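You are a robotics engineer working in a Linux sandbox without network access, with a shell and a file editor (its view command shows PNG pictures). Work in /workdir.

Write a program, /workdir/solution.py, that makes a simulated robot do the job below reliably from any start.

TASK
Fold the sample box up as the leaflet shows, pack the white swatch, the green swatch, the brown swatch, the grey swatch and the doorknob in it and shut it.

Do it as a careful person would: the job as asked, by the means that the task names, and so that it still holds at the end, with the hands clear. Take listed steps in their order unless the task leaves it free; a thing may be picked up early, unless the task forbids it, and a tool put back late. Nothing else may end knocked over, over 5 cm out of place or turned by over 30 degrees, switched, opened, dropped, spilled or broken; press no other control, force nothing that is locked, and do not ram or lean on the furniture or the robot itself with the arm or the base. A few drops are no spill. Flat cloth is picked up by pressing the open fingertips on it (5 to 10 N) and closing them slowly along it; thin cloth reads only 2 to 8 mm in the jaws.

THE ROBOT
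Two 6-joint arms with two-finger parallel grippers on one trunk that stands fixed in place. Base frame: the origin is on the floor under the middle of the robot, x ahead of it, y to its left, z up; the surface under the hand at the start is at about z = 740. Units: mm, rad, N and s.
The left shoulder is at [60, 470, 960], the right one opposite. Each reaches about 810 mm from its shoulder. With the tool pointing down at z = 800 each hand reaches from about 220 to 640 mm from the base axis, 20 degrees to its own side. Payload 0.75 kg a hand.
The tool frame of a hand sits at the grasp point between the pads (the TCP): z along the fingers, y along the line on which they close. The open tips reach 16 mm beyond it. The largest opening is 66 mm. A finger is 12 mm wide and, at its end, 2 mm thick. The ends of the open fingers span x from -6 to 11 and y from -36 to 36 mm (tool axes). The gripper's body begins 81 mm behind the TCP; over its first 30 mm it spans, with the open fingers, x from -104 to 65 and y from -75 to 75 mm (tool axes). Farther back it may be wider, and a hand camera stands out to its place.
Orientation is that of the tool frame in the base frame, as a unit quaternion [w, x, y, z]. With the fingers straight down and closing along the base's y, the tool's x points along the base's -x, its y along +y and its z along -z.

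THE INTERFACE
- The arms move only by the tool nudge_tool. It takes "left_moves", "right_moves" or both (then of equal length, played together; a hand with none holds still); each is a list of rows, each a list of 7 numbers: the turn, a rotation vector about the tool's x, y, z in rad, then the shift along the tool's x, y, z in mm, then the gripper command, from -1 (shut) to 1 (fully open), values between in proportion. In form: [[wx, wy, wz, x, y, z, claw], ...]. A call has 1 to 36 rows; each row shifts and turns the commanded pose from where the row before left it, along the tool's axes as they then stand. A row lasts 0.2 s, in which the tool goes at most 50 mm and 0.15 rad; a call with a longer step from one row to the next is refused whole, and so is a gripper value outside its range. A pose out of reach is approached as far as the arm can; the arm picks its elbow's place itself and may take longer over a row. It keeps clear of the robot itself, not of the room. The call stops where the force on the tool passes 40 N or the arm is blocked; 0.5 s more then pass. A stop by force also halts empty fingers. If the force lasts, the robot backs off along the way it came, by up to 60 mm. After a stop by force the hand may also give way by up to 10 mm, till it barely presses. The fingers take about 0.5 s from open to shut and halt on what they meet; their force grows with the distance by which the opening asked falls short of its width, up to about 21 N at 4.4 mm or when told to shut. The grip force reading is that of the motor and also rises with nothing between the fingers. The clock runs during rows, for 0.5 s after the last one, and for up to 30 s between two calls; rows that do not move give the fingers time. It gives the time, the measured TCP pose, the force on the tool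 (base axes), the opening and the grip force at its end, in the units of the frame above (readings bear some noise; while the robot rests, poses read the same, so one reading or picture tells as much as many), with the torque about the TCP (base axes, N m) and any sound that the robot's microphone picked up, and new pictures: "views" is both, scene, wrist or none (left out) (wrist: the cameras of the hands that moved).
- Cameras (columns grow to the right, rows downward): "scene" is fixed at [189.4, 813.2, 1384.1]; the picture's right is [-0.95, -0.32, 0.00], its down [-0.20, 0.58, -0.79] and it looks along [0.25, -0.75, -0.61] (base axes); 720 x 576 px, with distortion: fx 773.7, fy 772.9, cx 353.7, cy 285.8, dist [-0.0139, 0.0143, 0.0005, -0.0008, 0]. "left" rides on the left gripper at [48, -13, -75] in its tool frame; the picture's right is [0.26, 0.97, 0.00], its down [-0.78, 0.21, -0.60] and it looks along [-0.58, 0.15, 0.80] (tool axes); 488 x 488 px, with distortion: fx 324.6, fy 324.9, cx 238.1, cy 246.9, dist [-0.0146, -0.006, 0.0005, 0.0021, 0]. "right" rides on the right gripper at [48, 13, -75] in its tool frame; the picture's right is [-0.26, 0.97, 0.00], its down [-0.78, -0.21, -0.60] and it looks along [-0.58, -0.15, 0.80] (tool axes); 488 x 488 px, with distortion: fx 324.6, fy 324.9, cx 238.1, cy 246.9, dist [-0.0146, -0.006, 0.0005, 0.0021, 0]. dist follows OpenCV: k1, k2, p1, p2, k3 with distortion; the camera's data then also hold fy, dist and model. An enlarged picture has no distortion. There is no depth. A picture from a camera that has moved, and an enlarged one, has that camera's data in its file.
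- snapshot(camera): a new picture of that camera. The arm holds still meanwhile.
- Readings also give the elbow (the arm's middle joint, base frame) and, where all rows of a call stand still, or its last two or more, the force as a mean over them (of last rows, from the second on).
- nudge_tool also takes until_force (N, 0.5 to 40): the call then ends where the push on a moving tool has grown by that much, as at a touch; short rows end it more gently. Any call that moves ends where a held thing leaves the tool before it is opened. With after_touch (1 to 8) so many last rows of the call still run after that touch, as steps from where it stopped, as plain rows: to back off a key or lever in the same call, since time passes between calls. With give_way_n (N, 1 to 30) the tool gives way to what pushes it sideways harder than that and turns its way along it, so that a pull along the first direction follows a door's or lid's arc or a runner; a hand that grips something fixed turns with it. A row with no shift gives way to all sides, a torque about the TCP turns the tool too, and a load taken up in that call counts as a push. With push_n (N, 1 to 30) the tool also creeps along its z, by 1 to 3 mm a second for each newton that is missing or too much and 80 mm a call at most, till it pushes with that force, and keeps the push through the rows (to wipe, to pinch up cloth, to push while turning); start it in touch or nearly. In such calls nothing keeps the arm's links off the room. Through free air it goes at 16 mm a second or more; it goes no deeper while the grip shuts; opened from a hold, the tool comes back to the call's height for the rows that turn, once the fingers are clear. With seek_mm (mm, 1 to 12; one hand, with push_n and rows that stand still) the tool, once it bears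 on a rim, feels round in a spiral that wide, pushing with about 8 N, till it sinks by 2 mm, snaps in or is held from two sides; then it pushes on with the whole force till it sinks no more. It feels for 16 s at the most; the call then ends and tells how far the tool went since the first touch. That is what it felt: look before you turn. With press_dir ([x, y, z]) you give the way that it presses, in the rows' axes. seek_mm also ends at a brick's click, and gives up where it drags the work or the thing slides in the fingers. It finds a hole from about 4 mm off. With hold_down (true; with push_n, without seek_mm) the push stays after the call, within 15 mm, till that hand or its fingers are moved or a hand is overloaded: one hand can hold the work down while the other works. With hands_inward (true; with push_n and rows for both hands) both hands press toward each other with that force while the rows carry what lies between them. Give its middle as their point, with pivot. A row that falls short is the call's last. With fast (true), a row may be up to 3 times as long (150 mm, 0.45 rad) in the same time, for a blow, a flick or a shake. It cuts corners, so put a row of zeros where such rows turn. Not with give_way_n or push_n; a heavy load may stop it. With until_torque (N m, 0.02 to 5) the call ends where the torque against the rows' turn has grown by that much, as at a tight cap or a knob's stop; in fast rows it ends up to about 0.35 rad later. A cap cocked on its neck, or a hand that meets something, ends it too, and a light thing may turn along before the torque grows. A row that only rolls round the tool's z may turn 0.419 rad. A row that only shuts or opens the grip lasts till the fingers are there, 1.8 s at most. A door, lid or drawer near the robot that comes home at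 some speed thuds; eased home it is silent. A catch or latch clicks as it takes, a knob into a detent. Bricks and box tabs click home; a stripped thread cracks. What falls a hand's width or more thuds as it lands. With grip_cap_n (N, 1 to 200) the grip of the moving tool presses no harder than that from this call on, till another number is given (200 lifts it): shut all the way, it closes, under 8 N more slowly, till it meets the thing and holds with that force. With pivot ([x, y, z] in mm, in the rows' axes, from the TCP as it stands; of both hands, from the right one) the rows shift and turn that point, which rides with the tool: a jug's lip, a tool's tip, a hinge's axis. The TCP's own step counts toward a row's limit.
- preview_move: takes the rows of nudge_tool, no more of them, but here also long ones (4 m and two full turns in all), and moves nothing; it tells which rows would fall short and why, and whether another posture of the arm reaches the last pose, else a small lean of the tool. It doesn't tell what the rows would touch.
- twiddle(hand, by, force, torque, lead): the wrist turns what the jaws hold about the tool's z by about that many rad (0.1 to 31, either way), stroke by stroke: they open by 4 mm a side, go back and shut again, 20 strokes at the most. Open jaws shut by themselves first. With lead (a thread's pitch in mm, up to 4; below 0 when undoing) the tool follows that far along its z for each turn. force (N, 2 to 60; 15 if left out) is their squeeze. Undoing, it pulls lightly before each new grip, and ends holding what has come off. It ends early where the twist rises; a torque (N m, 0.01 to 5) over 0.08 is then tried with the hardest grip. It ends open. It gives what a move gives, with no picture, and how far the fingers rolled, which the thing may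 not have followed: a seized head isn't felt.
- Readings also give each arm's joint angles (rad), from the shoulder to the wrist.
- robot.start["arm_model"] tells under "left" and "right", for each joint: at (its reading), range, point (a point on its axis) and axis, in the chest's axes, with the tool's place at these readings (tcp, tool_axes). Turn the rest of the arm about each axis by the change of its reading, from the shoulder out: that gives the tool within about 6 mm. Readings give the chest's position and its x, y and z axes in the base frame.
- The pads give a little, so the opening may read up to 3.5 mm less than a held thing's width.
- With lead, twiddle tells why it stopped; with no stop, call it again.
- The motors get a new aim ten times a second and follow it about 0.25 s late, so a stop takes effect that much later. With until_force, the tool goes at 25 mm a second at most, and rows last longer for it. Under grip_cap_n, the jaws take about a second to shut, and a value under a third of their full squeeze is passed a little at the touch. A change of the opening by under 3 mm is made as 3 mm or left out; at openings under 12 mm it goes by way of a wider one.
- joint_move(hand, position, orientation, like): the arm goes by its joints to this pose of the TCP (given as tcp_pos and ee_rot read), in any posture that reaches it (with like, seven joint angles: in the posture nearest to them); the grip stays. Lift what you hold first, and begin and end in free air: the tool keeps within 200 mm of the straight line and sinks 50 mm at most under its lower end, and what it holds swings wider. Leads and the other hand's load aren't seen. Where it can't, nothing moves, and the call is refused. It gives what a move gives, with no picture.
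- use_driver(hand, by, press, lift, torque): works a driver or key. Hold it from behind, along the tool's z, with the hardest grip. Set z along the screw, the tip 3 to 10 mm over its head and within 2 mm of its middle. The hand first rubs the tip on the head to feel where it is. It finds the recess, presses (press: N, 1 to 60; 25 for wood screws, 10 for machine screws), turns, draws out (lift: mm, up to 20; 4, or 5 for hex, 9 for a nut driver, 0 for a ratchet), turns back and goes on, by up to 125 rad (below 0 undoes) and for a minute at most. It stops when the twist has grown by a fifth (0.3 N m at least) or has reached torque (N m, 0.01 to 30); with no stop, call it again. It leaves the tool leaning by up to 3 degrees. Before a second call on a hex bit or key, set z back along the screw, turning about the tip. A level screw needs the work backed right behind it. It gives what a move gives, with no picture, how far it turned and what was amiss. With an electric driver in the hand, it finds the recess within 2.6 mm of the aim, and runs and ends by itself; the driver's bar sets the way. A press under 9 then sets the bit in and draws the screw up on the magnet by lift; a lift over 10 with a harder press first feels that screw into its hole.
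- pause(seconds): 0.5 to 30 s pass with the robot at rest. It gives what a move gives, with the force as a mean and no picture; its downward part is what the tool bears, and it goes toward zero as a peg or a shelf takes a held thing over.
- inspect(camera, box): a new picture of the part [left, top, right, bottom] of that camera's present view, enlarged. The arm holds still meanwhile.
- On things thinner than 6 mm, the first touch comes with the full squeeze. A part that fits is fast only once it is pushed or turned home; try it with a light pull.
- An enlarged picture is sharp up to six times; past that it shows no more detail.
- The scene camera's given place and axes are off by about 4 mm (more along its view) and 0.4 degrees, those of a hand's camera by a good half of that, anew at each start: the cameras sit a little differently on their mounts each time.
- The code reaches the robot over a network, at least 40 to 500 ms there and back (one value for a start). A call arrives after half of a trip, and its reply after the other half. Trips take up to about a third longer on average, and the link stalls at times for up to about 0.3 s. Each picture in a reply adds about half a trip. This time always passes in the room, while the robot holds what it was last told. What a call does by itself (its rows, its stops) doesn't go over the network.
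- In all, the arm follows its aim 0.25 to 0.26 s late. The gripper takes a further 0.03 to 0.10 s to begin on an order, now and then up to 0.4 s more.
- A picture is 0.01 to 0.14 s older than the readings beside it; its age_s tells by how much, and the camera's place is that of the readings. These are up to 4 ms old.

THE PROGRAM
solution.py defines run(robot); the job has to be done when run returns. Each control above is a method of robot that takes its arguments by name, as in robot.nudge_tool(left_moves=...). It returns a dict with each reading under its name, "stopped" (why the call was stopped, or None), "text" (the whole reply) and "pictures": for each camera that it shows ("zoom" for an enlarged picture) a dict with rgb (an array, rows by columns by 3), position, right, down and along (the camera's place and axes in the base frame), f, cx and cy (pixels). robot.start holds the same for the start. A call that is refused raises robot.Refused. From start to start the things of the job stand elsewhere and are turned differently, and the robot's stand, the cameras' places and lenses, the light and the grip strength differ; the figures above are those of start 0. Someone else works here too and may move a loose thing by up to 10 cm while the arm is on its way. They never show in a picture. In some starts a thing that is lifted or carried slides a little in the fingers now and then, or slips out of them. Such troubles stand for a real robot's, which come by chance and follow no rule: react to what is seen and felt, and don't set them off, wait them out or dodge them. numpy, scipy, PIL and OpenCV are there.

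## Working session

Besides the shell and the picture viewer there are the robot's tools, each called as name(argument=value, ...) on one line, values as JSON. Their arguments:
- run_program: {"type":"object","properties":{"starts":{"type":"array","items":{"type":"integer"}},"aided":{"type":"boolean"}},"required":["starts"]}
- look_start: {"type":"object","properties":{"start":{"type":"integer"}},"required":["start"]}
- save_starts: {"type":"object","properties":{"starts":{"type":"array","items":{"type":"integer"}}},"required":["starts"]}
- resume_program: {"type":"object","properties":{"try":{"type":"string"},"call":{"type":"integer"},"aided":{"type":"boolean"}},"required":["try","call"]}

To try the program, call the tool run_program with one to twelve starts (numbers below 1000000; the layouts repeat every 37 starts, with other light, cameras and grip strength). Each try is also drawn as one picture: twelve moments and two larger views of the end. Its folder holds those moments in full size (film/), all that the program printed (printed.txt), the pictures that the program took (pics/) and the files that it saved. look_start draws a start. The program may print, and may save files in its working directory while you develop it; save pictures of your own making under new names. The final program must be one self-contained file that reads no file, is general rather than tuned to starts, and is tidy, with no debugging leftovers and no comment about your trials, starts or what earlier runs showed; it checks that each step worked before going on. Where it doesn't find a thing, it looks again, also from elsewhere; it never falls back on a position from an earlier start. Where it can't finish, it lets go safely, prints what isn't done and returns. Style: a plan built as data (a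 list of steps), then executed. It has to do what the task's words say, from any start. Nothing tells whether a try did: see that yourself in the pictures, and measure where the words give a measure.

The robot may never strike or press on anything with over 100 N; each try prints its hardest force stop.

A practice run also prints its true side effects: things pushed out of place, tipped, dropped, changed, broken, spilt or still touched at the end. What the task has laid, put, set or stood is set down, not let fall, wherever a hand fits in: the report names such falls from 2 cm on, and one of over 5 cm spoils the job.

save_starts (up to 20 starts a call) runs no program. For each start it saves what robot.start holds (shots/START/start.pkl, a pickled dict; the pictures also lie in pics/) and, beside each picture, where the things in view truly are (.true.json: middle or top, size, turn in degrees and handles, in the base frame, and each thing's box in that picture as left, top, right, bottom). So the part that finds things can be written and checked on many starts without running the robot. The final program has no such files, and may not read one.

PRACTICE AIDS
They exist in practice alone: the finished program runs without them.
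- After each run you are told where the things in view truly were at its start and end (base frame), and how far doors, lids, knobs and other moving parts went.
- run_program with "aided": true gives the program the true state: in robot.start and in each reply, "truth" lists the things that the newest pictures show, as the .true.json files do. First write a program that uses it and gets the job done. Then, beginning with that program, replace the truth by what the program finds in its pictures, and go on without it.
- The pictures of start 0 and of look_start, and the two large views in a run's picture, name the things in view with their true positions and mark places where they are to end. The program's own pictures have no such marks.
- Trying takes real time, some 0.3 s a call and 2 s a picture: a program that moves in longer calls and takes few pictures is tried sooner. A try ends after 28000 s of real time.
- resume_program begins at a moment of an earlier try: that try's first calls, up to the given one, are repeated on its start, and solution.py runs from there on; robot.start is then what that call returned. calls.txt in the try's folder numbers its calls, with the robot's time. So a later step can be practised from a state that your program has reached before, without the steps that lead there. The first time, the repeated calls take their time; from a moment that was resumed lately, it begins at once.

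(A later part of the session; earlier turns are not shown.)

```bash
cd /workdir && cat dev3.py dev4.py
```

```text
from dev2 import *
RAD={'near side':51,'far side':51,'near wing':42.5,'far wing':42.5,'tuck':42.7,'top':56.9,'inner':50.1}
def profile(n,th):
    """outer face of the flap in the crease's frame: root and end (y, z)"""
    if n=='top': o=rx(th/2*D)@[0,6.8,0]; r=50.1
    else: o=np.zeros(3); r=RAD[n]
    return (o+rx(th*D)@[0,0,-1.5])[1:],(o+rx(th*D)@[0,r,-1.5])[1:]
def stroke2(n,d,th0,th1,a0,amax):
    rel=lambda p,al:(rx(-al*D)@[0,p[0]+d,p[1]-1.5])[1:]
    h=max(0,rel(profile(n,th0)[1],a0)[1]); out=[]
    for th in np.linspace(th0,th1,max(2,int((th1-th0)/6)+1)):
        A,E=profile(n,th); e=rel(E,0); al=np.clip(np.arctan2(e[1],e[0])/D-np.arcsin(min(1,h/np.hypot(*e)))/D,a0,amax)
        if th0>45: al=max(al,a0+(amax-a0)*min(1,(th-th0)/35))
        a,e=rel(A,al),rel(E,al); w=e[0]-e[1]*np.tan(5*D)
        if a[1]<0<e[1]: w=max(w,a[0]+(e[0]-a[0])*-a[1]/(e[1]-a[1]))
        out.append((al,w,th))
    return out
def crease(s,h,n,spots,top,goal,amax=45,betas=(0,6,-6,12,-12)):
    arm=s.arm[h]; H0=lambda:s.crease(n)
    def depth(th): return min(66-profile(n,th)[1][0]-(4.5 if n=='top' else 6.5 if th<20 else 4),(1.5 if n=='inner' else 11)+50*(th>5),(.8 if top<160 else .88)*RAD[n])
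    def path(k,d):
        P=[s.jaws(H0(),a,k[1],k[2],[k[0],-d,1.5],-w/2) for a,w in((-2.6,66),(10,66),(20,66),(33,66),(amax,50),(amax,0))]
        return [up(P[0],50)]+P
    _,m,A,k=s.best(h,[(i*.3+abs(beta)*.5,path((x,beta,sx),9),(x,beta,sx)) for i,x in enumerate(spots) for beta in betas for sx in(1,-1)],s.claim[OTHER[h]])
    x,beta,sx=k; P=path(k,depth(angle(s,n))); s.travel(grip=1,views='wrist',**{h:P[0]}); s.sync()
    rad=(P[1][:3,3]-SHOULDER[h])*[1,1,0]; back=max(0,unit(rad)@H0()[:3,1])
    print('crease',n,m,k,'reach %.0f back %.1f'%(np.linalg.norm(rad),back))
    press=24+5*back; bias=3+5*back
    def seat():
        T=inv(H)@arm.true(); p=tf(T,[5.5*sx*np.sign(beta),sx*s.r[h+'_width']/2,15.5]); return p,np.arctan2(-sx*T[2,1],-sx*T[1,1])/D
    def at(H,al,w): return s.jaws(H,al,beta,sx,[x,-d,1],-w/2)
    for i in range(7):
        th0=angle(s,n); H=H0(); d=depth(th0); a0=np.interp(th0,[1,4,12,40],[-2.6,-2.2,0,3])
        s.land(h,at(H,a0,66),22)
        p,al=seat(); H=H@pose(p=[p[0]-x,p[1]+d,p[2]-1]); dd=-p[1]
        th1,cap,over,wait=(25+23*(n in('top','inner')),7,8,3) if th0<5 else (th0+50,7,8,3) if th0<26 else (120,12,4,1) if th0<50 else (top,200,0,5)
        S=stroke2(n,dd,th0,th1,a0,amax); F=lambda th:DOWN*(press-4*(th1>100))-H[:3,1]*bias if th0<50 else DOWN*np.interp(th,[90,150],[17,22])
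        s.move(hold=3,step=3,opt=dict(grip_cap_n=cap),**{h:[W(at(H,*S[0][:2]),G(S[0][1]-over),DOWN*20,rows=2)]}); w0=s.r[h+'_width']
        s.move(step=7,hold=2,**{h:[W(at(H,al,w),G(w-over),F(th)) for al,w,th in S[1:]]}); p,al=seat(); w1=s.r[h+'_width']; fz=np.array(s.r[h+'_ft_force'])@H[:3,:3]
        s.take(s.robot.pause(seconds=wait)); a2=angle_now(s,n); g=s.r[h+'_finger_force']; H=H@pose(p=[0,p[1]+d,0]); b0=s.boxes[-1][:2]
        s.move(step=8,**{h:[W(at(H,al,min(66,w1+25)),G(w1+25),DOWN*10),W(at(H,3,66),1,DOWN*10)]}); s.leave(h,15,views='wrist'); s.sync(); th0=angle(s,n)
        print('  %d d%.0f: shut w%.0f/%.0f up w%.0f/%.0f al%.0f tip%s f%s g%.0f th %.0f set %.0f'%(th1,dd,w0,S[0][1],w1,S[-1][1],al,p[1:],fz[1:].round(),g,a2,th0),s.boxes[-1][:2]-b0,s.ang.get('top') if n in('top','inner') else '')
        if th0>=goal: break
    s.move(**{h:up(arm.goal(),65)}); s.rep('done')
def roll2(s,h,holdspots,zt=28):
    def path(sx):
        H=s.crease('front'); f=lambda y,z:H[:3,:3]@[0,y,z]
        def key(y,z,al,w,F=(0,0)): return W(s.jaws(H,al,0,sx,[0,y,z],w/2),G(w),f(*F))
        def arc(V,s1,z,F):
            L=rx(90*D)@([0,51.2,0]+rx(V/2*D)@[0,6.8,0]+rx(V*D)@[0,s1,-1.5]); d=np.array([0,1.5,z])-L
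            return key(1.5,z,min(0,np.arctan2(d[2],d[1])/D),np.linalg.norm(d),F)
        return [[key(68,60,-45,66),key(68,8,-45,66),key(68,-.5,-45,66,(0,-5))],[key(45,-.5,-45,66,(-5,-4))],[key(28,10,-45,66,(-5,0))],[key(12,22,-45,62,(-5,1))],[key(1.5,zt,-42,56,(-7,0))],
                [arc(105,33,zt,(-6,-3))],[arc(120,33,zt,(-4,-6))],[arc(135,34,25,(-2,-7))],[arc(150,36,22,(0,-6))],[arc(165,38,18,(0,-4))],[arc(178,40,14,(0,-2))]]
    _,m,A,sx=s.best(h,[(0,[w.T for p in path(sx) for w in p],sx) for sx in(1,-1)],s.claim[OTHER[h]],50); print('roll',m,sx)
    s.hold(OTHER[h],holdspots,np.vstack([A,s.body(h)]),22)
    s.travel(grip=1,views='wrist',**{h:up(path(sx)[0][0].T,20)}); s.sync(); P=path(sx)
    for p in P: s.move(step=7,views='both',opt=dict(grip_cap_n=200),**{h:p}); s.rep(' roll %s'%tf(inv(s.B)@p[-1].T,[0,0,15.5]).round(),h)
    s.move(hold=3,views='both',**{h:W(None,-1,rows=3)}); s.rep(' squeezed',h); s.take(s.robot.pause(seconds=3)); s.rep(' held')
    s.move(views='both',**{h:[W(None,.2,rows=3),up(P[-1][-1].T,80)]}); s.sync(); s.rep(' set')

def lift(s,h,holdspots,phi=78):
    def path(sx):
        P=[]
        for t in np.linspace(0,1,8):
            a=dict(s.ang); a['front']=s.ang['front']+(phi-s.ang['front'])*t; a['top']-=10*t
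            E=frames(s.B,a)['inner']@HINGE['inner']; P.append(tip(aim(-E[:3,1],E[:3,0]*sx),tf(E,[0,26,0])))
        return P
    _,m,A,sx=s.best(h,[(0,[path(sx)[0]@pose(p=[0,0,-45])]+path(sx),sx) for sx in(1,-1)],s.claim[OTHER[h]],30); print('front lift',m,sx)
    s.hold(OTHER[h],holdspots,np.vstack([A,s.body(h)]),22)
    s.travel(grip=.3,views='wrist',**{h:path(sx)[0]@pose(p=[0,0,-45])}); s.sync(); P=path(sx)
    s.move(step=15,free=True,**{h:P[0]}); s.move(hold=2,opt=dict(grip_cap_n=200),**{h:W(None,-1,rows=3)}); s.rep(' pinched',h)
    s.move(step=10,**{h:P[1:]}); s.rep(' turned',h); s.take(s.robot.pause(seconds=5))
    s.move(step=12,views='wrist',**{h:[P[-2],P[-3],P[-4],W(None,.3,rows=3),W(P[-4]@pose(p=[0,0,-45]),step=25),up(P[-4]@pose(p=[0,0,-45]),30)]}); s.sync(); s.rep(' set')
def roll3(s,h,zt=36):
    def path(sx):
        H=s.crease('front'); f=lambda y,z:H[:3,:3]@[0,y,z]
        def key(y,z,al,w,F=(0,0)): return W(s.jaws(H,al,0,sx,[0,y,z],w/2),G(w),f(*F))
        def arc(F,V,s1,s2,f):
            T=min(88,V-15); L=rx(F*D)@([0,51.2,0]+rx(T*D)@[0,6.8,0]+rx(V*D)@[0,s1,-1.5]); Tr=rx(F*D)@[0,s2,-1.5]; d=Tr-L
            return key(*Tr[1:],min(0,np.arctan2(d[2],d[1])/D),np.linalg.norm(d),f)
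        p=rx(s.ang['front']*D)@[0,zt,-6]
        return [[key(p[1]+45,p[2]+32,-55,66),key(*p[1:],-55,66)],[key(*(rx(62*D)@[0,zt,-1.5])[1:],-55,66,(-3,2))],[key(*(rx(80*D)@[0,zt,-1.5])[1:],-55,66,(-4,1))],
                [arc(84,85,30,zt,(-5,-1))],[arc(88,100,32,zt-2,(-5,-4))],[arc(90,115,33,30,(-4,-6))],[arc(90,130,34,26,(-3,-8))],[arc(90,145,35,22,(-1,-8))],[arc(90,160,37,18,(0,-6))],[arc(90,178,40,14,(0,-2))]]
    _,m,A,sx=s.best(h,[(0,[w.T for p in path(sx) for w in p],sx) for sx in(1,-1)],s.claim[OTHER[h]],50); print('roll',m,sx)
    s.travel(grip=1,views='wrist',**{h:up(path(sx)[0][0].T,20)}); s.sync(); P=path(sx)
    for p in P: s.move(step=7,views='both',opt=dict(grip_cap_n=200),**{h:p}); s.rep(' roll %s'%tf(inv(s.B)@p[-1].T,[0,0,15.5]).round(),h)
    s.move(hold=3,views='both',**{h:W(None,-1,rows=3)}); s.rep(' squeezed',h); s.take(s.robot.pause(seconds=3)); s.rep(' held')
    s.move(views='both',**{h:[W(None,.2,rows=3),up(P[-1][-1].T,80)]}); s.sync(); s.rep(' set')
def brace_w(n,d,th,al):
    y,z=(rx(-al*D)@[0,profile(n,th)[1][0]+d,profile(n,th)[1][1]-1.5])[1:]; return y-z*np.tan(5*D)
def brace(s,h,n,avoid,spots,th=89,d=35):
    arm=s.arm[h]
    def path(k):
        P=[s.jaws(s.crease(n),k[3],k[1],k[2],[k[0],-d,1.5],-w/2) for w in (66,brace_w(n,d,90,k[3]))]
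        return [up(P[0],70)]+P
    _,m,A,k=s.best(h,[(i*.3+abs(beta)*.1+al*.1,path((x,beta,sx,al)),(x,beta,sx,al)) for i,x in enumerate(spots) for beta in (0,10,-10,20,-20,30,-30) for sx in(1,-1) for al in (6,15,25)],avoid,60,(n,))
    print('brace',n,m,k); x,beta,sx,al=k; s.claim[h]=A
    s.travel(grip=1,views='wrist',**{h:path(k)[0]}); s.sync(); H=s.crease(n); s.land(h,path(k)[1],20)
    p=tf(inv(H)@arm.true(),[5.5*sx*np.sign(beta),sx*33,15.5]); s.braced=(H@pose(p=[p[0]-x,p[1]+d,p[2]-1]),k,d,-p[1],n); tighten(s,h,th)
def tighten(s,h,th):
    H,(x,beta,sx,al),d,dd,n=s.braced; w=brace_w(n,dd,th,al)
    s.move(step=3,views='wrist',opt=dict(grip_cap_n=200),**{h:W(s.jaws(H,al,beta,sx,[x,-d,1],-w/2),G(w+1.5),DOWN*20)}); s.rep(' braced w%.0f'%w,h)
def unbrace(s,h):
    H,(x,beta,sx,al),d,dd,n=s.braced
    s.move(step=5,**{h:W(s.jaws(H,al,beta,sx,[x,-d,1],-33),1,DOWN*12)}); s.leave(h,80); s.claim[h]=None
def fork_path(s,sx,x=0,zt=38):
    H=s.crease('front'); f=lambda y,z:H[:3,:3]@[0,y,z]
    def key(y,z,al,w,F=(0,0)): return W(s.jaws(H,al,0,sx,[x,y,z],w/2),G(w),f(*F))
    def arc(F,V,s1,s2,f):
        T=min(88,V-8); L=rx(F*D)@([0,51.2,0]+rx(T*D)@[0,6.8,0]+rx(V*D)@[0,s1,-1.5]); Tr=rx(F*D)@[0,s2,-1.5]; d=Tr-L
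        return key(*Tr[1:],min(0,np.arctan2(d[2],d[1])/D),np.linalg.norm(d),f)
    p=rx(s.ang['front']*D)@[0,40,-17]; p[2]=max(p[2],6)
    return [[key(p[1]+35,p[2]+45,-52,66),key(p[1]+35,p[2]+15,-52,66),key(*p[1:],-52,66)],[key(*(rx(62*D)@[0,zt,-1.5])[1:],-55,66,(-3,1)),key(*(rx(80*D)@[0,zt,-1.5])[1:],-58,66,(-6,0)),key(1,zt,-58,66,(-8,0))],
            [arc(90,60,28,zt,(-8,0))],[arc(90,68,30,zt-2,(-7,-12))],
            [arc(90,95,32,zt-4,(-6,-6))],[arc(90,115,33,30,(-5,-8))],[arc(90,130,34,26,(-4,-9))],[arc(90,145,35,22,(-2,-9))],[arc(90,160,37,18,(0,-7))],[arc(90,178,40,14,(0,-2))]]
def lift_path(s,sx,x=0,phi=72):
    P=[]
    for t in np.linspace(0,1,8):
        a=dict(s.ang); a['front']=s.ang['front']+(phi-s.ang['front'])*t; a['top']-=5*t
        E=frames(s.B,a)['inner']@HINGE['inner']; P.append(tip(aim(-E[:3,1],E[:3,0]*sx),tf(E,[x,26,0])))
    return [P[0]@pose(p=[0,0,-45])]+P
def front1(s,h='left'):
    _,m,A,k=s.best(h,[(0,lift_path(s,sx,x),(sx,x)) for sx in(1,-1) for x in (-30,)],None,30); print('lift',m,k)
    brace(s,OTHER[h],'far side',np.vstack([A,s.body(h)]),(20,35,0))
    s.travel(grip=.3,views='wrist',**{h:lift_path(s,*k)[0]}); s.sync(); P=lift_path(s,*k)[1:]
    s.move(step=15,free=True,**{h:P[0]}); s.move(hold=2,opt=dict(grip_cap_n=200),**{h:W(None,-1,rows=3)}); s.rep(' pinched',h)
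    s.move(step=10,**{h:P[1:]}); s.rep(' turned',h); s.take(s.robot.pause(seconds=5))
    s.move(step=12,views='wrist',**{h:[P[-2],P[-3],P[-4],W(None,.3,rows=3),W(P[-4]@pose(p=[0,0,-45]),step=25),up(P[-4]@pose(p=[0,0,-45]),30)]}); s.sync(); s.rep(' set')
def front2(s,h='left'):
    _,m,A,sx=s.best(h,[(0,[w.T for p in fork_path(s,sx) for w in p],sx) for sx in(1,-1)],s.claim[OTHER[h]],50); print('fork',m,sx); s.claim[h]=A
    s.travel(grip=1,views='wrist',**{h:up(fork_path(s,sx)[0][0].T,20)}); s.sync(); s.P=fork_path(s,sx)
    for p in s.P[:4]: s.move(step=7,views='both',opt=dict(grip_cap_n=200),**{h:p}); s.rep(' fork %s'%tf(inv(s.B)@p[-1].T,[0,0,15.5]).round(),h)
    tighten(s,OTHER[h],92)
def front3(s,h='left'):
    unbrace(s,OTHER[h]); s.rep(' alone',h); brace(s,OTHER[h],'near side',s.claim[h],(-20,-35,0),92); s.rep(' both',h)
def front4(s,h='left'):
    for p in s.P[4:]: s.move(step=7,views='both',**{h:p}); s.rep(' fork %s'%tf(inv(s.B)@p[-1].T,[0,0,15.5]).round(),h)
    s.move(hold=3,views='both',**{h:W(None,-1,rows=3)}); s.rep(' squeezed',h); s.take(s.robot.pause(seconds=3)); s.rep(' held')
def front5(s,h='left'):
    s.move(views='both',**{h:[W(None,.2,rows=3),up(s.P[-1][-1].T,80)]}); s.sync(); s.rep(' set')
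from dev3 import *
def inner_pose(s,sx,x,F,T,V,d,al=None):
    E=frames(s.B,{'front':F,'top':T,'inner':V-T})['inner']@HINGE['inner']
    R=s.crease('front')[:3,:3]@rx((F+V-90 if al is None else al)*D)@np.diag([sx,-sx,-1.])
    return tip(R,tf(E,[x,d,0]))
def set_inner(s,h,x=0,press=28,amax=46):
    arm=s.arm[h]
    def path(sx):
        T,V=s.ang['top'],angle(s,'top'); P=[inner_pose(s,sx,x,0,T,V,14)]
        P+=[inner_pose(s,sx,x,0,T*(1-t),V+(85-V)*t,14-4*t) for t in np.linspace(0,1,5)[1:]]
        return [P[0]@pose(p=[0,0,-55])]+P+[inner_pose(s,sx,x,0,0,90+amax,1)]
    _,m,A,sx=s.best(h,[(0,path(sx),sx) for sx in(1,-1)],s.claim[OTHER[h]],20); print('inner',m,sx)
    s.travel(grip=-.2,views='wrist',**{h:path(sx)[0]}); s.sync(); P=path(sx); H=s.crease('front')
    s.move(step=15,free=True,**{h:P[1]}); s.move(hold=2,opt=dict(grip_cap_n=200),**{h:W(None,-1,rows=3)}); s.rep(' pinched',h)
    s.move(step=6,**{h:[W(T,-1,DOWN*(4+2*i)) for i,T in enumerate(P[2:-1])]}); s.rep(' flat',h)
    s.move(step=4,**{h:W(inner_pose(s,sx,x,0,0,88,1),-.8,DOWN*12)}); s.rep(' down',h); s.press(h,DOWN*press); s.rep(' pressed',h)
    p=tf(inv(H)@arm.true(),[0,0,15.5]); o=pose(p=H[:3,:3]@[0,0,p[2]-1.5])
    for V in (110,125,90+amax):
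        s.move(step=6,views='both',**{h:W(o@inner_pose(s,sx,x,0,0,V,1.5),-1,DOWN*press)}); s.rep(' roll %d'%V,h)
    s.take(s.robot.pause(seconds=5)); s.rep(' held',h)
    s.move(step=10,views='both',**{h:[W(o@inner_pose(s,sx,x,0,0,90,1.5),-1,DOWN*10),W(None,-.3,DOWN*3,rows=3)]}); s.rep(' back',h)
    s.leave(h,70,views='wrist'); s.sync(); s.rep(' set')
def down1(s,h='left'):
    for p in s.P[4:8]: s.move(step=7,**{h:p}); s.rep(' fork %s'%tf(inv(s.B)@p[-1].T,[0,0,15.5]).round(),h)
    s.sync(); H=s.crease('front')
    s.move(step=5,views='both',**{h:W(s.jaws(H,0,0,-1,[0,1.5,16],14),G(27),H[:3,:3]@[0,-2,-3])}); s.rep('upright',h)
    unbrace(s,OTHER[h]); s.sync(); s.hold(OTHER[h],[(0,20),(0,0),(-20,20),(0,-20)],s.body(h),32); s.sync()
def click(s,h='left'):
    a=s.arm[h]; H=s.crease('front')
    def go(n,y,z,w,g,F,al=0,wait=0,**k):
        s.move(step=4,hold=3,**k,**{h:W(s.jaws(H,al,0,-1,[0,y,z],w/2),g,H[:3,:3]@[0,*F])})
        if wait: s.take(s.robot.pause(seconds=wait))
        s.rep('%s g%.0f'%(n,s.r[h+'_finger_force']),h)
    go('down',1.5,2,29,G(29),(-2,-6),views='both'); go('squeeze',1.5,2.5,22,-1,(0,0),wait=3)
    go('lift',1.5,3,20,-1,(0,10),wait=3); go('out',1.5,3,16,-1,(10,10),wait=3,views='both'); go('out',1.5,3,12,-1,(20,10),wait=3,views='both');go('out',1.5,3,10,-1,(22,16),wait=3,views='both'); go('dn',1.5,1,10,-1,(0,-8),views='both')
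def seat_top(s,h='left'):
    s.sync(); H=s.crease('front')
    s.move(**{h:W(s.jaws(H,0,0,-1,[0,-3.4,75],0),-1)},free=True); s.land(h,s.jaws(H,0,0,-1,[0,-3.4,54],0),10); s.rep('top10',h)
    s.press(h,DOWN*25,views='both'); s.rep('top25',h); s.take(s.robot.pause(seconds=3)); s.leave(h,80,views='both'); s.rep('left')
def raise_back(s,h='right',n='near wing',upto=90):
    def path(sx,rel):
        P=[]
        for b in np.linspace(0,upto,9):
            F=frames(s.B,{**s.ang,'back':b,n:90}); L=F['lid'][:3,:3]; z=-(L[:,2]*np.cos(rel*D)-L[:,1]*np.sin(rel*D))
            P.append(tip(aim(z,np.cross(L[:,0],z)*sx),tf(F[n],[np.sign(HINGE[n][0,1])*(102+22),-270,1.5])))
        return [P[0]@pose(p=[0,0,-50])]+P
    _,m,A,k=s.best(h,[(abs(rel-55)*.1,path(sx,rel),(sx,rel)) for sx in(1,-1) for rel in (45,55,60)],None,20); print('raise',m,k)
    s.hold(OTHER[h],[(0,20),(0,40),(30,40),(0,55)],np.vstack([A,s.body(h)]),15)
    s.travel(grip=-.3,views='wrist',**{h:path(*k)[0]}); s.sync(); P=path(*k)[1:]
    s.move(step=15,free=True,**{h:P[0]}); s.move(hold=2,opt=dict(grip_cap_n=200),**{h:W(None,-1,rows=3)}); s.rep(' pinched',h)
    s.move(step=14,views='both',**{h:P[1:]}); s.rep(' turned',h); s.take(s.robot.pause(seconds=5))
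    s.move(step=14,views='both',**{h:[P[-2],P[-3],P[-4],W(None,-.3,rows=3),W(P[-4]@pose(p=[0,0,-60]),step=25)]}); s.sync(); s.rep(' set')
    s.free(OTHER[h])
def lid_pose(s,B,L,a,lean,sx,off=0,u=0):
    F=frames(s.B,{'back':B,'lid':L})['lid']; z=s.B[:3,:3]@[0,np.sin(lean*D),-np.cos(lean*D)]
    return tip(aim(z,np.cross(s.B[:3,0],z)*sx),tf(F,[u,-142.6-a,-off]))
def shut1(s,h='right',a=110):
    keys=[(s.ang['back'],0,90,25),(s.ang['back'],0,90,3),(70,0,85,3),(90,0,80,3),(90,20,70,3),(90,40,55,3),(90,55,45,3),(90,68,40,3),(90,76,35,3),(90,83,30,3),(90,90,30,3)]
    path=lambda sx:[lid_pose(s,B,L,a,lean,sx,off) for B,L,lean,off in keys]
    _,m,A,sx=s.best(h,[(0,path(sx),sx) for sx in(1,-1)],None,0); print('shut',m,sx); P=path(sx)
    g=OTHER[h]; H=s.crease('front'); Ts=[s.B@tip(aim([0,-.7,-.7],[0,-sx,sx]),[0,92,57]) for sx in(1,-1)]
    _,m,_,T=s.best(g,[(0,[up(T,40),T],T) for T in Ts],A,0); print('holder',m)
    s.travel(grip=-1,**{g:up(T,50)}); s.land(g,T,15); s.rep('held',g)
    s.travel(grip=-1,**{h:pose(P[0][:3,:3],P[0][:3,3]-s.B[:3,1]*70+[0,0,120])}); s.move(**{h:[pose(P[0][:3,:3],P[0][:3,3]-s.B[:3,1]*70),P[0]]},free=True)
    for T,k in list(zip(P,keys))[1:]:
        if k[1]==68: s.leave(g,20); s.move(views='wrist',**{g:s.arm[g].goal()@pose(p=[0,0,-70])})
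        s.move(step=12,views='both',**{h:T}); s.rep(str(k),h)
    s.press(h,DOWN*12); s.rep('pressed',h); s.take(s.robot.pause(seconds=5)); s.leave(h,80,views='both'); s.rep('left'); s.take(s.robot.pause(seconds=5)); s.rep('later')
```

```bash
cd /workdir && cat dev5.py; sed -n 1,60p dev2.py
```

```text
from dev4 import *
def ear3(s,h,n,holdspots,upto=155,wait=5,depth=18):
    side=PANELS[n][0]
    def path(k,ths):
        sx,lean=k; H=frames(s.B,{side:89})[side]@HINGE[n]; o=np.sign(H[2,0]); P=[]
        for th in ths:
            E=H@pose(rx(th*D)); p=tf(E,[o*(155.5-depth),42,0]); z=DOWN+unit((p-SHOULDER[h])*[1,1,0])*np.tan(lean*D); z=z-E[:3,2]*(z@E[:3,2])
            P.append(tip(aim(z,E[:3,1]*sx),p))
        return P
    ths=np.linspace(s.ang[n],upto,10)
    _,m,A,k=s.best(h,[(l*.1,[path((sx,l),ths)[0]@pose(p=[0,0,-60])]+path((sx,l),ths),(sx,l)) for sx in(1,-1) for l in(0,12,24)],s.claim[OTHER[h]],30); print('ear',n,m,k)
    if s.claim[OTHER[h]] is None: s.hold(OTHER[h],holdspots,np.vstack([A,s.body(h)]),16)
    s.travel(grip=.3,views='wrist',**{h:up(path(k,ths)[0],60)}); s.sync(); P=path(k,ths)
    s.move(step=15,free=True,**{h:P[0]}); s.move(hold=2,opt=dict(grip_cap_n=200),**{h:W(None,-1,rows=3)}); s.rep(' pinched',h)
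    s.move(step=10,**{h:P[1:]}); s.rep(' turned',h); s.take(s.robot.pause(seconds=wait))
    back=path(k,np.linspace(upto,92,5))
    s.move(step=12,views='wrist',**{h:back[1:]+[W(None,-.3,rows=3),W(up(back[-1],55),step=25)]}); s.sync(); s.rep(' set')
def raise2(s,h='right',n='near wing',upto=90):
    def path(sx,rel):
        P=[]
        for b in np.linspace(0,upto,9):
            F=frames(s.B,{**s.ang,'back':b,n:90}); L=F['lid'][:3,:3]; z=-(L[:,2]*np.cos(rel*D)-L[:,1]*np.sin(rel*D))
            P.append(tip(aim(z,np.cross(L[:,0],z)*sx),tf(F[n],[np.sign(HINGE[n][0,1])*(102+22),-235,1.5])))
        return [P[0]@pose(p=[0,0,-50])]+P
    _,m,A,k=s.best(h,[(abs(rel-45)*.1,path(sx,rel),(sx,rel)) for sx in(1,-1) for rel in (35,40,45,50,55)],None,20); print('raise',m,k)
    if s.claim[OTHER[h]] is None: s.hold(OTHER[h],[(0,20),(0,40),(30,40),(0,55)],np.vstack([A,s.body(h)]),15)
    s.travel(grip=-.3,views='wrist',**{h:path(*k)[0]}); s.sync(); P=path(*k)[1:]
    s.move(step=15,free=True,**{h:P[0]}); s.move(hold=2,opt=dict(grip_cap_n=200),**{h:W(None,-1,rows=3)}); s.rep(' pinched',h)
    for Q in (P[1:2],P[2:3],P[3:5],P[5:7],P[7:]): s.move(step=14,views='scene',**{h:Q}); s.rep(' turned',h)
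    s.take(s.robot.pause(seconds=5))
    s.move(step=14,views='both',**{h:[P[-2],P[-3],P[-4],W(None,-.3,rows=3),W(P[-4]@pose(p=[0,0,-60]),step=25)]}); s.sync(); s.rep(' set')
    s.free(OTHER[h]); s.rep('free')
def raise3(s,h='right',n='near wing',upto=62):
    def path(sx,rel):
        P=[]
        for b in np.linspace(0,upto,7):
            F=frames(s.B,{**s.ang,'back':b,n:90}); L=F['lid'][:3,:3]; r=(rel+b*.2)*D; z=-(L[:,2]*np.cos(r)-L[:,1]*np.sin(r))
            P.append(tip(aim(z,np.cross(L[:,0],z)*sx),tf(F[n],[np.sign(HINGE[n][0,1])*(102+24),-235,1.5])))
        return [P[0]@pose(p=[0,0,-50])]+P
    _,m,A,k=s.best(h,[(abs(rel-45)*.1,path(sx,rel),(sx,rel)) for sx in(1,-1) for rel in (35,40,45,50,55)],None,20); print('raise',m,k)
    s.travel(grip=-.3,views='wrist',**{h:path(*k)[0]}); s.sync(); P=path(*k)[1:]
    s.move(step=15,free=True,**{h:P[0]}); s.move(hold=2,opt=dict(grip_cap_n=200),**{h:W(None,-1,rows=3)}); s.rep(' pinched',h)
    s.move(step=14,views='both',**{h:P[1:]}); s.rep(' turned',h)
    s.take(s.robot.pause(seconds=5))
    s.move(step=14,views='both',**{h:[P[-2],P[-3],P[-4],W(None,-.3,rows=3),W(P[-4]@pose(p=[0,0,-70]),step=25)]}); s.sync(); s.rep(' set')
def shut2(s,h='right',a=100):
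    keys=[(s.ang['back'],0,85,25),(s.ang['back'],0,85,3),(50,0,80,3),(70,0,75,3),(90,0,70,3),(90,15,65,3),(90,30,60,3),(90,42,50,3),(90,55,45,3),(90,68,40,3),(90,76,35,3),(90,83,30,3),(90,90,30,3)]
    path=lambda sx:[lid_pose(s,B,L,a+(30 if B<60 else 0),lean,sx,off) for B,L,lean,off in keys]
    _,m,A,sx=s.best(h,[(0,path(sx),sx) for sx in(1,-1)],None,0); print('shut',m,sx); P=path(sx); g=OTHER[h]
    s.travel(grip=-1,**{h:pose(P[0][:3,:3],P[0][:3,3]-s.B[:3,1]*80+[0,0,120])}); s.move(**{h:[pose(P[0][:3,:3],P[0][:3,3]-s.B[:3,1]*80),P[0]]},free=True)
    for T,k in list(zip(P,keys))[1:]:
        if k[1]==15: s.take(s.robot.pause(seconds=5)); s.leave(g,75); s.travel(**{g:[s.B@tip(aim([0,-.7,-.7],[0,-sx,sx]),[0,190,110]) for sx in(1,-1)][0]}); s.rep('holder gone')
        s.move(step=12,views='both',**{h:T}); s.rep(str(k),h)
    s.press(h,DOWN*12); s.rep('pressed',h); s.take(s.robot.pause(seconds=5)); s.leave(h,80,views='both'); s.rep('left'); s.take(s.robot.pause(seconds=5)); s.rep('later')
def hold_front(s,g='left'):
    Ts=[s.B@tip(aim([0,-.7,-.7],[0,-sx,sx]),[0,88,57.5]) for sx in(1,-1)]
    _,m,A,T=s.best(g,[(0,[up(T,40),T],T) for T in Ts],None,0); print('holder',m); s.claim[g]=A
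    s.travel(grip=-1,**{g:up(T,50)}); s.land(g,T,18); s.rep('held',g)
def raise4(s,h='right',n='near wing',upto=92):
    s.free('left'); s.sync(); hold_front(s)
    def path(sx,rel):
        P=[]
        for b in np.linspace(0,upto,9):
            F=frames(s.B,{**s.ang,'back':b,n:90}); L=F['lid'][:3,:3]; r=(rel+b*.12)*D; z=-(L[:,2]*np.cos(r)-L[:,1]*np.sin(r))
            P.append(tip(aim(z,np.cross(L[:,0],z)*sx),tf(F[n],[np.sign(HINGE[n][0,1])*(102+24),-235,1.5])))
        return [P[0]@pose(p=[0,0,-50])]+P
    _,m,A,k=s.best(h,[(abs(rel-45)*.1,path(sx,rel),(sx,rel)) for sx in(1,-1) for rel in (35,40,45)],s.claim['left'],20); print('raise',m,k)
    s.travel(grip=-.3,views='wrist',**{h:path(*k)[0]}); s.sync(); P=path(*k)[1:]
    s.move(step=15,free=True,**{h:P[0]}); s.move(hold=2,opt=dict(grip_cap_n=200),**{h:W(None,-1,rows=3)}); s.rep(' pinched',h)
    s.move(step=14,views='both',**{h:P[1:]}); s.rep(' turned',h)
    s.take(s.robot.pause(seconds=5))
    s.move(step=14,views='both',**{h:[P[-2],P[-3],P[-4],P[-5],W(None,-.3,rows=3),W(P[-5]@pose(p=[0,0,-70]),step=25)]}); s.sync(); s.rep(' set')
def shut3(s,h='right',a=100):
    keys=[(s.ang['back'],0,75,25),(s.ang['back'],0,75,3),(55,0,75,3),(72,0,75,3),(90,0,70,3),(90,15,65,3),(90,30,60,3),(90,42,50,3),(90,55,45,3),(90,68,40,3),(90,76,35,3),(90,83,30,3),(90,90,30,3)]
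    path=lambda sx:[lid_pose(s,B,L,a+(40 if B<60 else 0),lean,sx,off) for B,L,lean,off in keys]
    _,m,A,sx=s.best(h,[(0,path(sx),sx) for sx in(1,-1)],None,0); print('shut',m,sx); P=path(sx); g=OTHER[h]; assert m[1]>10
    s.travel(grip=-1,**{h:pose(P[0][:3,:3],P[0][:3,3]-s.B[:3,1]*80+[0,0,120])}); s.move(**{h:[pose(P[0][:3,:3],P[0][:3,3]-s.B[:3,1]*80),P[0]]},free=True)
    for T,k in list(zip(P,keys))[1:]:
        if k[1]==55: s.leave(g,15); s.move(**{g:s.arm[g].goal()@pose(p=[0,0,-60])}); s.rep('holder gone')
        s.move(step=12,views='both',**{h:T}); s.rep(str(k),h)
    s.press(h,DOWN*12); s.rep('pressed',h); s.take(s.robot.pause(seconds=5)); s.leave(h,80,views='both'); s.rep('left'); s.take(s.robot.pause(seconds=5)); s.rep('later')
def shut4(s,h='right',a=100):
    keys=[(s.ang['back'],0,75,25),(s.ang['back'],0,75,3),(55,0,75,3),(72,0,75,3),(90,0,70,3),(90,15,65,3),(90,30,60,3),(90,42,50,3),(90,55,45,3),(90,68,40,3),(90,76,35,3)]
    path=lambda sx:[lid_pose(s,B,L,a+(40 if B<60 else 0),lean,sx,off) for B,L,lean,off in keys]
    _,m,A,sx=s.best(h,[(0,path(sx),sx) for sx in(1,-1)],None,0); print('shut',m,sx); P=path(sx); g=OTHER[h]; assert m[1]>10; s.sx=sx
    s.travel(grip=-1,**{h:pose(P[0][:3,:3],P[0][:3,3]-s.B[:3,1]*80+[0,0,120])}); s.move(**{h:[pose(P[0][:3,:3],P[0][:3,3]-s.B[:3,1]*80),P[0]]},free=True)
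    s.move(step=12,**{h:P[1:9]}); s.rep('55',h); s.leave(g,15); s.move(**{g:s.arm[g].goal()@pose(p=[0,0,-50])},views='wrist'); s.sync(); s.rep('holder gone')
    s.move(step=8,views='both',**{h:path(sx)[9:]}); s.rep('76',h); s.sync()
def tuck_in(s,h='right'):
    g=OTHER[h]; R=s.arm[g].goal()[:3,:3]; sx=np.sign(R[:,1]@s.B[:3,0]); s.press(h,DOWN*4); s.rep('press4',h)
    at=lambda v,z:s.B@tip(aim([0,-.85,-.5],[0,R[2,0]*-1,R[2,0]]),[0,v,z])
    s.move(free=True,step=10,**{g:at(105,66)})
    for v in (92,86,80,75): s.move(step=4,views='both',**{g:at(v,66)}); s.rep('push %d'%v,g)
    s.move(step=4,**{h:W(lid_pose(s,90,82,100,30,s.sx,3),None,DOWN*2)}); s.rep('82',h)
    s.move(step=10,views='both',**{g:at(125,85)}); s.rep('away',h)
    s.move(step=4,**{h:W(lid_pose(s,90,90,100,30,s.sx,3),None,DOWN*2)}); s.rep('90',h)
    s.press(h,DOWN*10); s.rep('pressed',h); s.take(s.robot.pause(seconds=1)); s.leave(h,80,views='both'); s.rep('left'); s.take(s.robot.pause(seconds=5)); s.rep('later')
def fork2(s,sx,x=0,zt=38):
    H=s.crease('front'); f=lambda y,z:H[:3,:3]@[0,y,z]
    def key(y,z,al,w,F=(0,0)): return W(s.jaws(H,al,0,sx,[x,y,z],w/2),G(w),f(*F))
    def arc(V,s1,s2,f):
        T=np.interp(V,[85,180],[3,65]); L=rx(90*D)@([0,51.2,0]+rx(T*D)@[0,6.8,0]+rx(V*D)@[0,s1,-1.5]); Tr=np.array([0,1.5,s2]); d=Tr-L
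        return key(*Tr[1:],min(0,np.arctan2(d[2],d[1])/D),np.linalg.norm(d),f)
    p=rx(s.ang['front']*D)@[0,40,-17]; p[2]=max(p[2],6)
    return [[key(p[1]+35,p[2]+45,-52,66),key(p[1]+35,p[2]+15,-52,66),key(*p[1:],-52,66)],[key(*(rx(62*D)@[0,zt,-1.5])[1:],-55,66,(-3,1)),key(*(rx(80*D)@[0,zt,-1.5])[1:],-58,66,(-6,0)),key(1,zt,-58,66,(-8,0))],
            [arc(75,28,zt,(-8,0))],[arc(95,30,zt-2,(-7,-4))],[arc(115,32,32,(-6,-7))],[arc(130,33,28,(-4,-9))],[arc(145,35,23,(-2,-9))],[arc(160,37,19,(0,-7))],[arc(178,40,14,(0,-4))]]
def roll5(s,h='left'):
    _,m,A,sx=s.best(h,[(0,[w.T for p in fork2(s,sx) for w in p],sx) for sx in(1,-1)],s.claim[OTHER[h]],50); print('fork',m,sx)
    s.travel(grip=1,views='wrist',**{h:up(fork2(s,sx)[0][0].T,20)}); s.sync(); s.P=fork2(s,sx)
    for p in s.P: s.move(step=7,views='both',opt=dict(grip_cap_n=200),**{h:p}); s.rep(' fork %s'%tf(inv(s.B)@p[-1].T,[0,0,15.5]).round(),h)
    s.move(hold=3,views='both',**{h:W(None,-1,rows=3)}); s.rep(' squeezed',h); s.take(s.robot.pause(seconds=3)); s.rep(' held')
    s.press(h,DOWN*15,views='both'); s.rep(' pulled',h); s.take(s.robot.pause(seconds=3)); s.rep(' held')
def roll6(s,h='left'):
    s.move(**{h:[W(up(s.arm[h].true(),25),None),W(None,1,rows=3)]},views='wrist'); s.sync(); s.rep('up',h); H=s.crease('front')
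    def arc(F,V,s1,s2,f):
        T=np.interp(V,[85,180],[3,65]); L=rx(F*D)@([0,51.2,0]+rx(T*D)@[0,6.8,0]+rx(V*D)@[0,s1,-1.5]); Tr=rx(F*D)@[0,s2,-1.5]; d=Tr-L
        return W(s.jaws(H,min(0,np.arctan2(d[2],d[1])/D),0,-1,Tr,np.linalg.norm(d)/2),G(np.linalg.norm(d)),H[:3,:3]@[0,*f])
    s.move(**{h:[W(s.jaws(H,-52,0,-1,[0,60,80],33),1),W(s.jaws(H,-52,0,-1,[0,60,30],33),1),W(s.jaws(H,-52,0,-1,[0,12,30],33),1)]},step=12); s.rep('in',h)
    for k in ((85,80,30,34,(-3,0)),(86,95,30,34,(-3,-2)),(87,105,32,32,(-3,-4)),(88,115,32,30,(-3,-5)),(90,125,33,28,(-3,-6))):
        s.move(step=6,views='wrist',opt=dict(grip_cap_n=200),**{h:arc(*k)}); s.rep(str(k[:2]),h)
def shut5(s,h='right',a=100):
    keys=[(s.ang['back'],0,75,25),(s.ang['back'],0,75,3),(55,0,75,3),(72,0,75,3),(90,0,70,3),(90,15,65,3),(90,30,60,3),(90,42,50,3),(90,50,45,3),(90,68,40,3)]
    path=lambda sx:[lid_pose(s,B,L,a+(40 if B<60 else 0),lean,sx,off) for B,L,lean,off in keys]
    _,m,A,sx=s.best(h,[(0,path(sx),sx) for sx in(1,-1)],None,0); print('shut',m,sx); P=path(sx); g=OTHER[h]; assert m[1]>10; s.sx=sx
    s.travel(grip=-1,**{h:pose(P[0][:3,:3],P[0][:3,3]-s.B[:3,1]*80+[0,0,120])}); s.move(**{h:[pose(P[0][:3,:3],P[0][:3,3]-s.B[:3,1]*80),P[0]]},free=True)
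    s.move(step=12,**{h:P[1:9]}); s.rep('50',h); s.leave(g,15); s.move(**{g:s.arm[g].goal()@pose(p=[0,0,-50])},views='wrist'); s.sync(); s.rep('holder gone')
    s.move(step=8,views='both',**{h:path(sx)[9:]}); s.rep('68',h); s.sync()
def tuck2(s,h='right'):
    g=OTHER[h]; R=s.arm[g].goal()[:3,:3]
    at=lambda v,z:s.B@tip(aim([0,-.85,-.5],[0,R[2,0]*-1,R[2,0]]),[0,v,z])
    s.move(free=True,step=10,**{g:at(115,92)})
    s.move(step=4,views='both',**{g:at(72,88)}); s.rep('push',g)
    for L,v,z in ((72,72,78),(76,73,70),(80,74,66)):
        s.move(step=4,**{h:W(lid_pose(s,90,L,100,38,s.sx,3),None,DOWN*1)}); s.rep('L%d'%L,h)
        s.move(step=4,views='both',**{g:at(v,z)}); s.rep(' push',g)
    s.move(step=4,**{h:W(lid_pose(s,90,82,100,34,s.sx,3),None,DOWN*2)}); s.rep('82',h)
    s.move(step=10,views='both',**{g:at(125,85)}); s.rep('away',h); s.sync()
    s.move(step=4,**{h:W(lid_pose(s,90,90,100,30,s.sx,3),None,DOWN*2)}); s.rep('90',h)
    s.press(h,DOWN*10); s.rep('pressed',h); s.take(s.robot.pause(seconds=10)); s.rep('held',h); s.leave(h,80,views='both'); s.rep('left'); s.take(s.robot.pause(seconds=10)); s.rep('later')
def span(s,lo,hi,sx,F=(0,0),extra=0):
    """tips at lo (smaller v) and hi in the box's v-z plane"""
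    lo,hi=np.array(lo,float),np.array(hi,float); w=np.linalg.norm(hi-lo); c=np.r_[0,(hi-lo)/w]; z=np.array([0,c[2],-c[1]])
    return W(s.B@tip(aim(z,[sx,0,0]),np.r_[0,(lo+hi)/2]),G(w+extra),s.B[:3,:3]@[0,*F])
def on(n,ang,d,off=1.5):
    return tf(frames(np.eye(4),ang)[n]@HINGE[n],[0,d,-off])[1:]
def shut6(s,h='right'):
    keys=[(s.ang['back'],0,140,75,25,0),(s.ang['back'],0,140,75,1.5,0),(55,0,140,75,1.5,0),(72,0,110,75,1.5,0),(90,0,100,70,1.5,0),(90,15,100,65,1.5,0),(90,30,95,60,1.5,0),(90,46,85,45,1.5,0),(90,49,60,30,1.5,66),(90,54,56,32,1.5,66),(90,62,58,38,1.5,66)]
    def key(sx,B,L,a,lean,off,w):
        p=on('lid',{'back':B,'lid':L},a,off); return span(s,p-max(w,.01)*np.array([np.cos(lean*D),np.sin(lean*D)]),p,sx)
    path=lambda sx:[key(sx,*k) for k in keys]
    _,m,A,sx=s.best(h,[(0,[w.T for w in path(sx)],sx) for sx in(1,-1)],None,0); print('shut',m,sx); P=path(sx); g=OTHER[h]; assert m[1]>0; s.sx=sx; T=P[0].T
    s.travel(grip=-1,**{h:pose(T[:3,:3],T[:3,3]-s.B[:3,1]*80+[0,0,120])}); s.move(**{h:[pose(T[:3,:3],T[:3,3]-s.B[:3,1]*80),T]},free=True)
    s.move(step=12,**{h:P[1:8]}); s.rep('46',h); s.leave(g,15); s.move(**{g:s.arm[g].goal()@pose(p=[0,0,-50])},views='wrist'); s.sync(); s.rep('holder gone')
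    s.move(step=8,views='both',**{h:path(sx)[8:]}); s.rep('62',h); s.sync()
def tuck3(s,h='left'):
    def key(sx,L,t,d,F=(0,0),extra=0):
        a={'back':90,'lid':L,'tuck':t}; return span(s,on('lid',a,147),on('tuck',a,d),sx,F,extra)
    def home_(sx,L,F):
        p=on('lid',{'back':90,'lid':L},142); return span(s,p,p+66*np.array([np.cos(.45),-np.sin(.45)]),sx,F)
    def path(sx):
        k=key(sx,s.ang['lid'],s.ang['tuck'],30,extra=18)
        return [W(k.T@pose(p=[0,0,-50]),k.grip),key(sx,s.ang['lid'],s.ang['tuck'],30),key(sx,66,88,30,(-3,-1)),key(sx,69,106,30,(-6,-1)),key(sx,75,108,27,(-6,-1)),key(sx,80,103,20,(-6,-1)),home_(sx,83,(0,-2)),home_(sx,90,(0,-3))]
    _,m,A,sx=s.best(h,[(0,[w.T for w in path(sx)],sx) for sx in(1,-1)],s.body(OTHER[h]),40); print('tuck',m,sx); P=path(sx)
    s.move(**{h:up(s.arm[h].goal(),90)}); s.travel(grip=P[0].grip,views='both',**{h:P[0].T}); s.sync(); P=path(sx); s.rep('hover')
    for w in P[1:]: s.move(step=6,views='both',opt=dict(grip_cap_n=200),**{h:w}); s.rep(' %s'%tf(inv(s.B)@w.T,[0,0,15.5]).round(),h)
    s.press(h,DOWN*10); s.rep('pressed',h); g=OTHER[h]; s.move(**{g:s.arm[g].goal()@pose(p=[0,0,-70])}); s.take(s.robot.pause(seconds=6)); s.rep('held',h); s.leave(h,80,views='both'); s.rep('left'); s.take(s.robot.pause(seconds=15)); s.rep('later')
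def shut7(s,h='right'):
    keys=[(s.ang['back'],0,140,75,25),(s.ang['back'],0,140,75,3),(55,0,140,75,3),(72,0,110,75,3),(90,0,100,70,3),(90,15,100,65,3),(90,30,100,60,3),(90,46,100,52,3),(90,64,100,48,3)]
    path=lambda sx:[lid_pose(s,B,L,a,lean,sx,off) for B,L,a,lean,off in keys]
    _,m,A,sx=s.best(h,[(0,path(sx),sx) for sx in(1,-1)],None,0); print('shut',m,sx); P=path(sx); g=OTHER[h]; assert m[1]>10; s.sx=sx
    s.travel(grip=-1,**{h:pose(P[0][:3,:3],P[0][:3,3]-s.B[:3,1]*80+[0,0,120])}); s.move(**{h:[pose(P[0][:3,:3],P[0][:3,3]-s.B[:3,1]*80),P[0]]},free=True)
    s.move(step=12,**{h:P[1:]}); s.rep('64',h); s.leave(g,8); s.move(**{g:s.arm[g].goal()@pose(p=[0,0,-70])},views='both'); s.sync(); s.rep('holder gone')
def tuck4(s,h='left'):
    def key(sx,L,t,d,F=(0,0),extra=0):
        a={'back':90,'lid':L,'tuck':t}; return span(s,on('lid',a,145),on('tuck',a,d),sx,F,extra)
    def home_(sx,L,lean,F):
        p=on('lid',{'back':90,'lid':L},152); return span(s,p,p+34*np.array([np.cos(lean*D),-np.sin(lean*D)]),sx,F)
    def path(sx):
        k=key(sx,s.ang['lid'],s.ang['tuck'],30,extra=15)
        return [W(k.T@pose(p=[0,0,-50]),k.grip),key(sx,66,s.ang['tuck'],30),key(sx,67,88,30,(-3,-1)),key(sx,69,106,30,(-6,-1)),key(sx,75,106,27,(-5,-3)),key(sx,81,101,20,(-5,-4)),home_(sx,84,15,(0,-4)),home_(sx,90,2,(0,-4))]
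    _,m,A,sx=s.best(h,[(0,[w.T for w in path(sx)],sx) for sx in(1,-1)],s.body(OTHER[h]),40); print('tuck',m,sx); P=path(sx); g=OTHER[h]
    s.move(**{h:up(s.arm[h].goal(),70)}); s.travel(grip=P[0].grip,views='both',**{h:P[0].T}); s.sync(); P=path(sx); s.rep('hover')
    s.move(step=8,views='both',opt=dict(grip_cap_n=200),**{h:P[1]}); s.rep('forked',h)
    T=s.B@tip(aim([0,.8,-.6],[0,s.arm[g].goal()[2,0],s.arm[g].goal()[2,0]]),[0,-95,42]); back=pose(p=[0,0,-50])
    s.move(step=20,**{g:[s.arm[g].goal()@back,pose(T[:3,:3],T[:3,3]-s.B[:3,1]*60+[0,0,60]),pose(T[:3,:3],T[:3,3]-s.B[:3,1]*25),W(T,step=6)]}); s.rep('backstop',g)
    for w in P[2:]: s.move(step=6,views='both',**{h:w}); s.rep(' %s'%tf(inv(s.B)@w.T,[0,0,15.5]).round(),h)
    s.press(h,DOWN*10); s.rep('pressed',h); s.move(**{g:s.arm[g].goal()@pose(p=[0,0,-70])}); s.take(s.robot.pause(seconds=6)); s.rep('held',h); s.leave(h,80,views='both'); s.rep('left'); s.take(s.robot.pause(seconds=15)); s.rep('later')
from dev import *
import dev
G=lambda w:float(np.clip(w/33-1,-1,1))
FLAP={'near side':(51,8.5),'far side':(51,8.5),'near wing':(42.5,11),'far wing':(42.5,11),'tuck':(42.7,11),'top':(53.5,6.5)}
def angle(s,n): return s.ang.get(n,0)+(s.ang.get('inner',0) if n=='top' else 0)
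def stroke(r,d,th0,th1,a0,amax):
    end=lambda th:(rx(th*D)@[0,r,-1.5]+[0,d,-1.5])[1:]
    h=max(0,(rx(-a0*D)@[0,*end(th0)])[2]); out=[]
    for th in np.linspace(th0,th1,max(2,int((th1-th0)/6)+1)):
        E=end(th); al=np.clip(np.arctan2(E[1],E[0])/D-np.arcsin(min(1,h/np.hypot(*E)))/D,a0,amax)
        _,y,z=rx(-al*D)@[0,*E]; out.append((al,y-z*np.tan(5*D),th))
    return out
def fold(s,h,n,spots,amax=46,betas=(0,6,-6,12,-12),goal=72):
    r,d=FLAP[n]; arm=s.arm[h]; crease=lambda:s.crease(n)@pose(p=[0,3.4*(n=='top'),0])
    def path(k):
        P=[s.jaws(crease(),a,k[1],k[2],[k[0],-d,1.5],-w/2) for a,w in((-2.6,66),(10,66),(20,66),(33,66),(amax,50),(amax,0))]
        return [up(P[0],50)]+P
    _,m,A,k=s.best(h,[(i*.3+abs(beta)*.5,path((x,beta,sx)),(x,beta,sx)) for i,x in enumerate(spots) for beta in betas for sx in(1,-1)],s.claim[OTHER[h]])
    x,beta,sx=k; P=path(k); s.travel(grip=1,views='wrist',**{h:P[0]}); s.sync(); P=path(k); H=crease()
    rad=(P[1][:3,3]-SHOULDER[h])*[1,1,0]; back=max(0,unit(rad)@H[:3,1])
    print('fold',n,m,k,'reach %.0f back %.1f'%(np.linalg.norm(rad),back))
    press=24+5*back; bias=3+5*back; s.land(h,P[1],22); th0=angle(s,n); a0=-2.6
    def seat():
        T=inv(H)@arm.true(); p=tf(T,[5.5*sx*np.sign(beta),sx*s.r[h+'_width']/2,15.5]); return p,np.arctan2(-sx*T[2,1],-sx*T[1,1])/D
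    def at(H,al,w): return s.jaws(H,al,beta,sx,[x,-d,1],-w/2)
    for i in range(6):
        if i: s.leave(h,15); s.sync(); H=crease(); s.land(h,at(H,a0,66),22)
        p,al=seat(); H=H@pose(p=[p[0]-x,p[1]+d,p[2]-1]); dd=-tf(inv(crease())@H,[x,-d,0])[1]
        th1,cap,over,wait=(25+23*(n=='top'),7,8,1) if th0<5 else (th0+50,7,8,1) if th0<18 else (131,12,4,5)
        S=stroke(r,dd,th0,th1,a0,amax); fb=DOWN*(press-4*(th1>100))-H[:3,1]*bias
        s.move(hold=3,step=3,opt=dict(grip_cap_n=cap),**{h:[W(at(H,*S[0][:2]),G(S[0][1]-over),DOWN*22,rows=2)]}); w0=s.r[h+'_width']
        s.move(step=7,hold=2,**{h:[W(at(H,al,w),G(w-over),fb) for al,w,th in S[1:]]}); p,al=seat(); w1=s.r[h+'_width']; fz=np.array(s.r[h+'_ft_force'])@H[:3,:3]
        s.take(s.robot.pause(seconds=wait)); a2=angle_now(s,n); g=s.r[h+'_finger_force']; H=H@pose(p=[0,p[1]+d,0])
        a0=np.interp(.55*(a2-13),[4,12],[-2.2,0])
        s.move(step=8,views='wrist',**{h:[W(at(H,al,min(66,w1+25)),G(w1+25),DOWN*10),W(at(H,a0,66),1,DOWN*10)]}); s.sync(); th0=angle(s,n)
        print('  %d d%.0f: shut w%.0f/%.0f up w%.0f/%.0f al%.0f tip%s f%s g%.0f th %.0f set %.0f'%(th1,dd,w0,S[0][1],w1,S[-1][1],al,p[1:],fz[1:].round(),g,a2,th0))
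        if th0>goal: break
    s.leave(h,70); s.rep('done')
def angle_now(s,n):
    a=truth(s.r['truth'])[1]; return a.get(n,np.nan)+(a.get('inner',0) if n=='top' else 0)
def probe(s,h,n,spots,trials):
    r,d=FLAP[n]; arm=s.arm[h]; crease=lambda:s.crease(n)@pose(p=[0,3.4*(n=='top'),0])
    def path(k):
        P=[s.jaws(crease(),a,k[1],k[2],[k[0],-d,1.5],-w/2) for a,w in((-2.6,66),(20,66),(46,50),(46,0))]
        return [up(P[0],30)]+P
    _,m,A,k=s.best(h,[(i*.3,path((x,0,sx)),(x,0,sx)) for i,x in enumerate(spots) for sx in(1,-1)],None); x,beta,sx=k
    s.travel(grip=1,views='wrist',**{h:up(path(k)[0],30)})
    for cap,bias,press in trials:
        s.sync(); d=FLAP[n][1]; P=path(k); H=crease(); s.land(h,P[1],press); f=np.array([0,0,-press])
        def seat():
            T=inv(H)@arm.true(); p=tf(T,[0,sx*s.r[h+'_width']/2,15.5]); return p,np.arctan2(-sx*T[2,1],-sx*T[1,1])/D
        def at(H,al,w): return s.jaws(H,al,beta,sx,[x,-d,1],-w/2)
        def say(t): p,al=seat(); print('  %s w%.1f g%.0f al%.1f tip%s f%s m%.2f th%.1f box%s'%(t,s.r[h+'_width'],s.r[h+'_finger_force'],al,p[1:],(np.array(s.r[h+'_ft_force'])@H[:3,:3]).round(),np.array(s.r[h+'_moment'])@H[:3,0],angle_now(s,n),truth(s.r['truth'])[0][:2]))
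        print(cap,bias,press); say('land'); p,al=seat(); H=H@pose(p=[p[0]-x,0,p[2]-1]); d=-p[1]; fb=f-H[:3,1]*bias
        S=stroke(r,d,0,13,-2.6,46)
        s.move(hold=3,step=3,opt=dict(grip_cap_n=cap),**{h:[W(at(H,*S[0][:2]),G(S[0][1]-10),fb,rows=2)]}); say('shut')
        for al,w,th in S[1:]: s.move(step=6,**{h:W(at(H,al,w),G(w-10),fb)}); say('up')
        s.move(step=8,**{h:[W(at(H,S[-1][0],66),1,f)]}); s.leave(h,20)
def probe2(s,h,n,x,sx,trials):
    r,d=FLAP[n]; arm=s.arm[h]; crease=lambda:s.crease(n)@pose(p=[0,3.4*(n=='top'),0])
```

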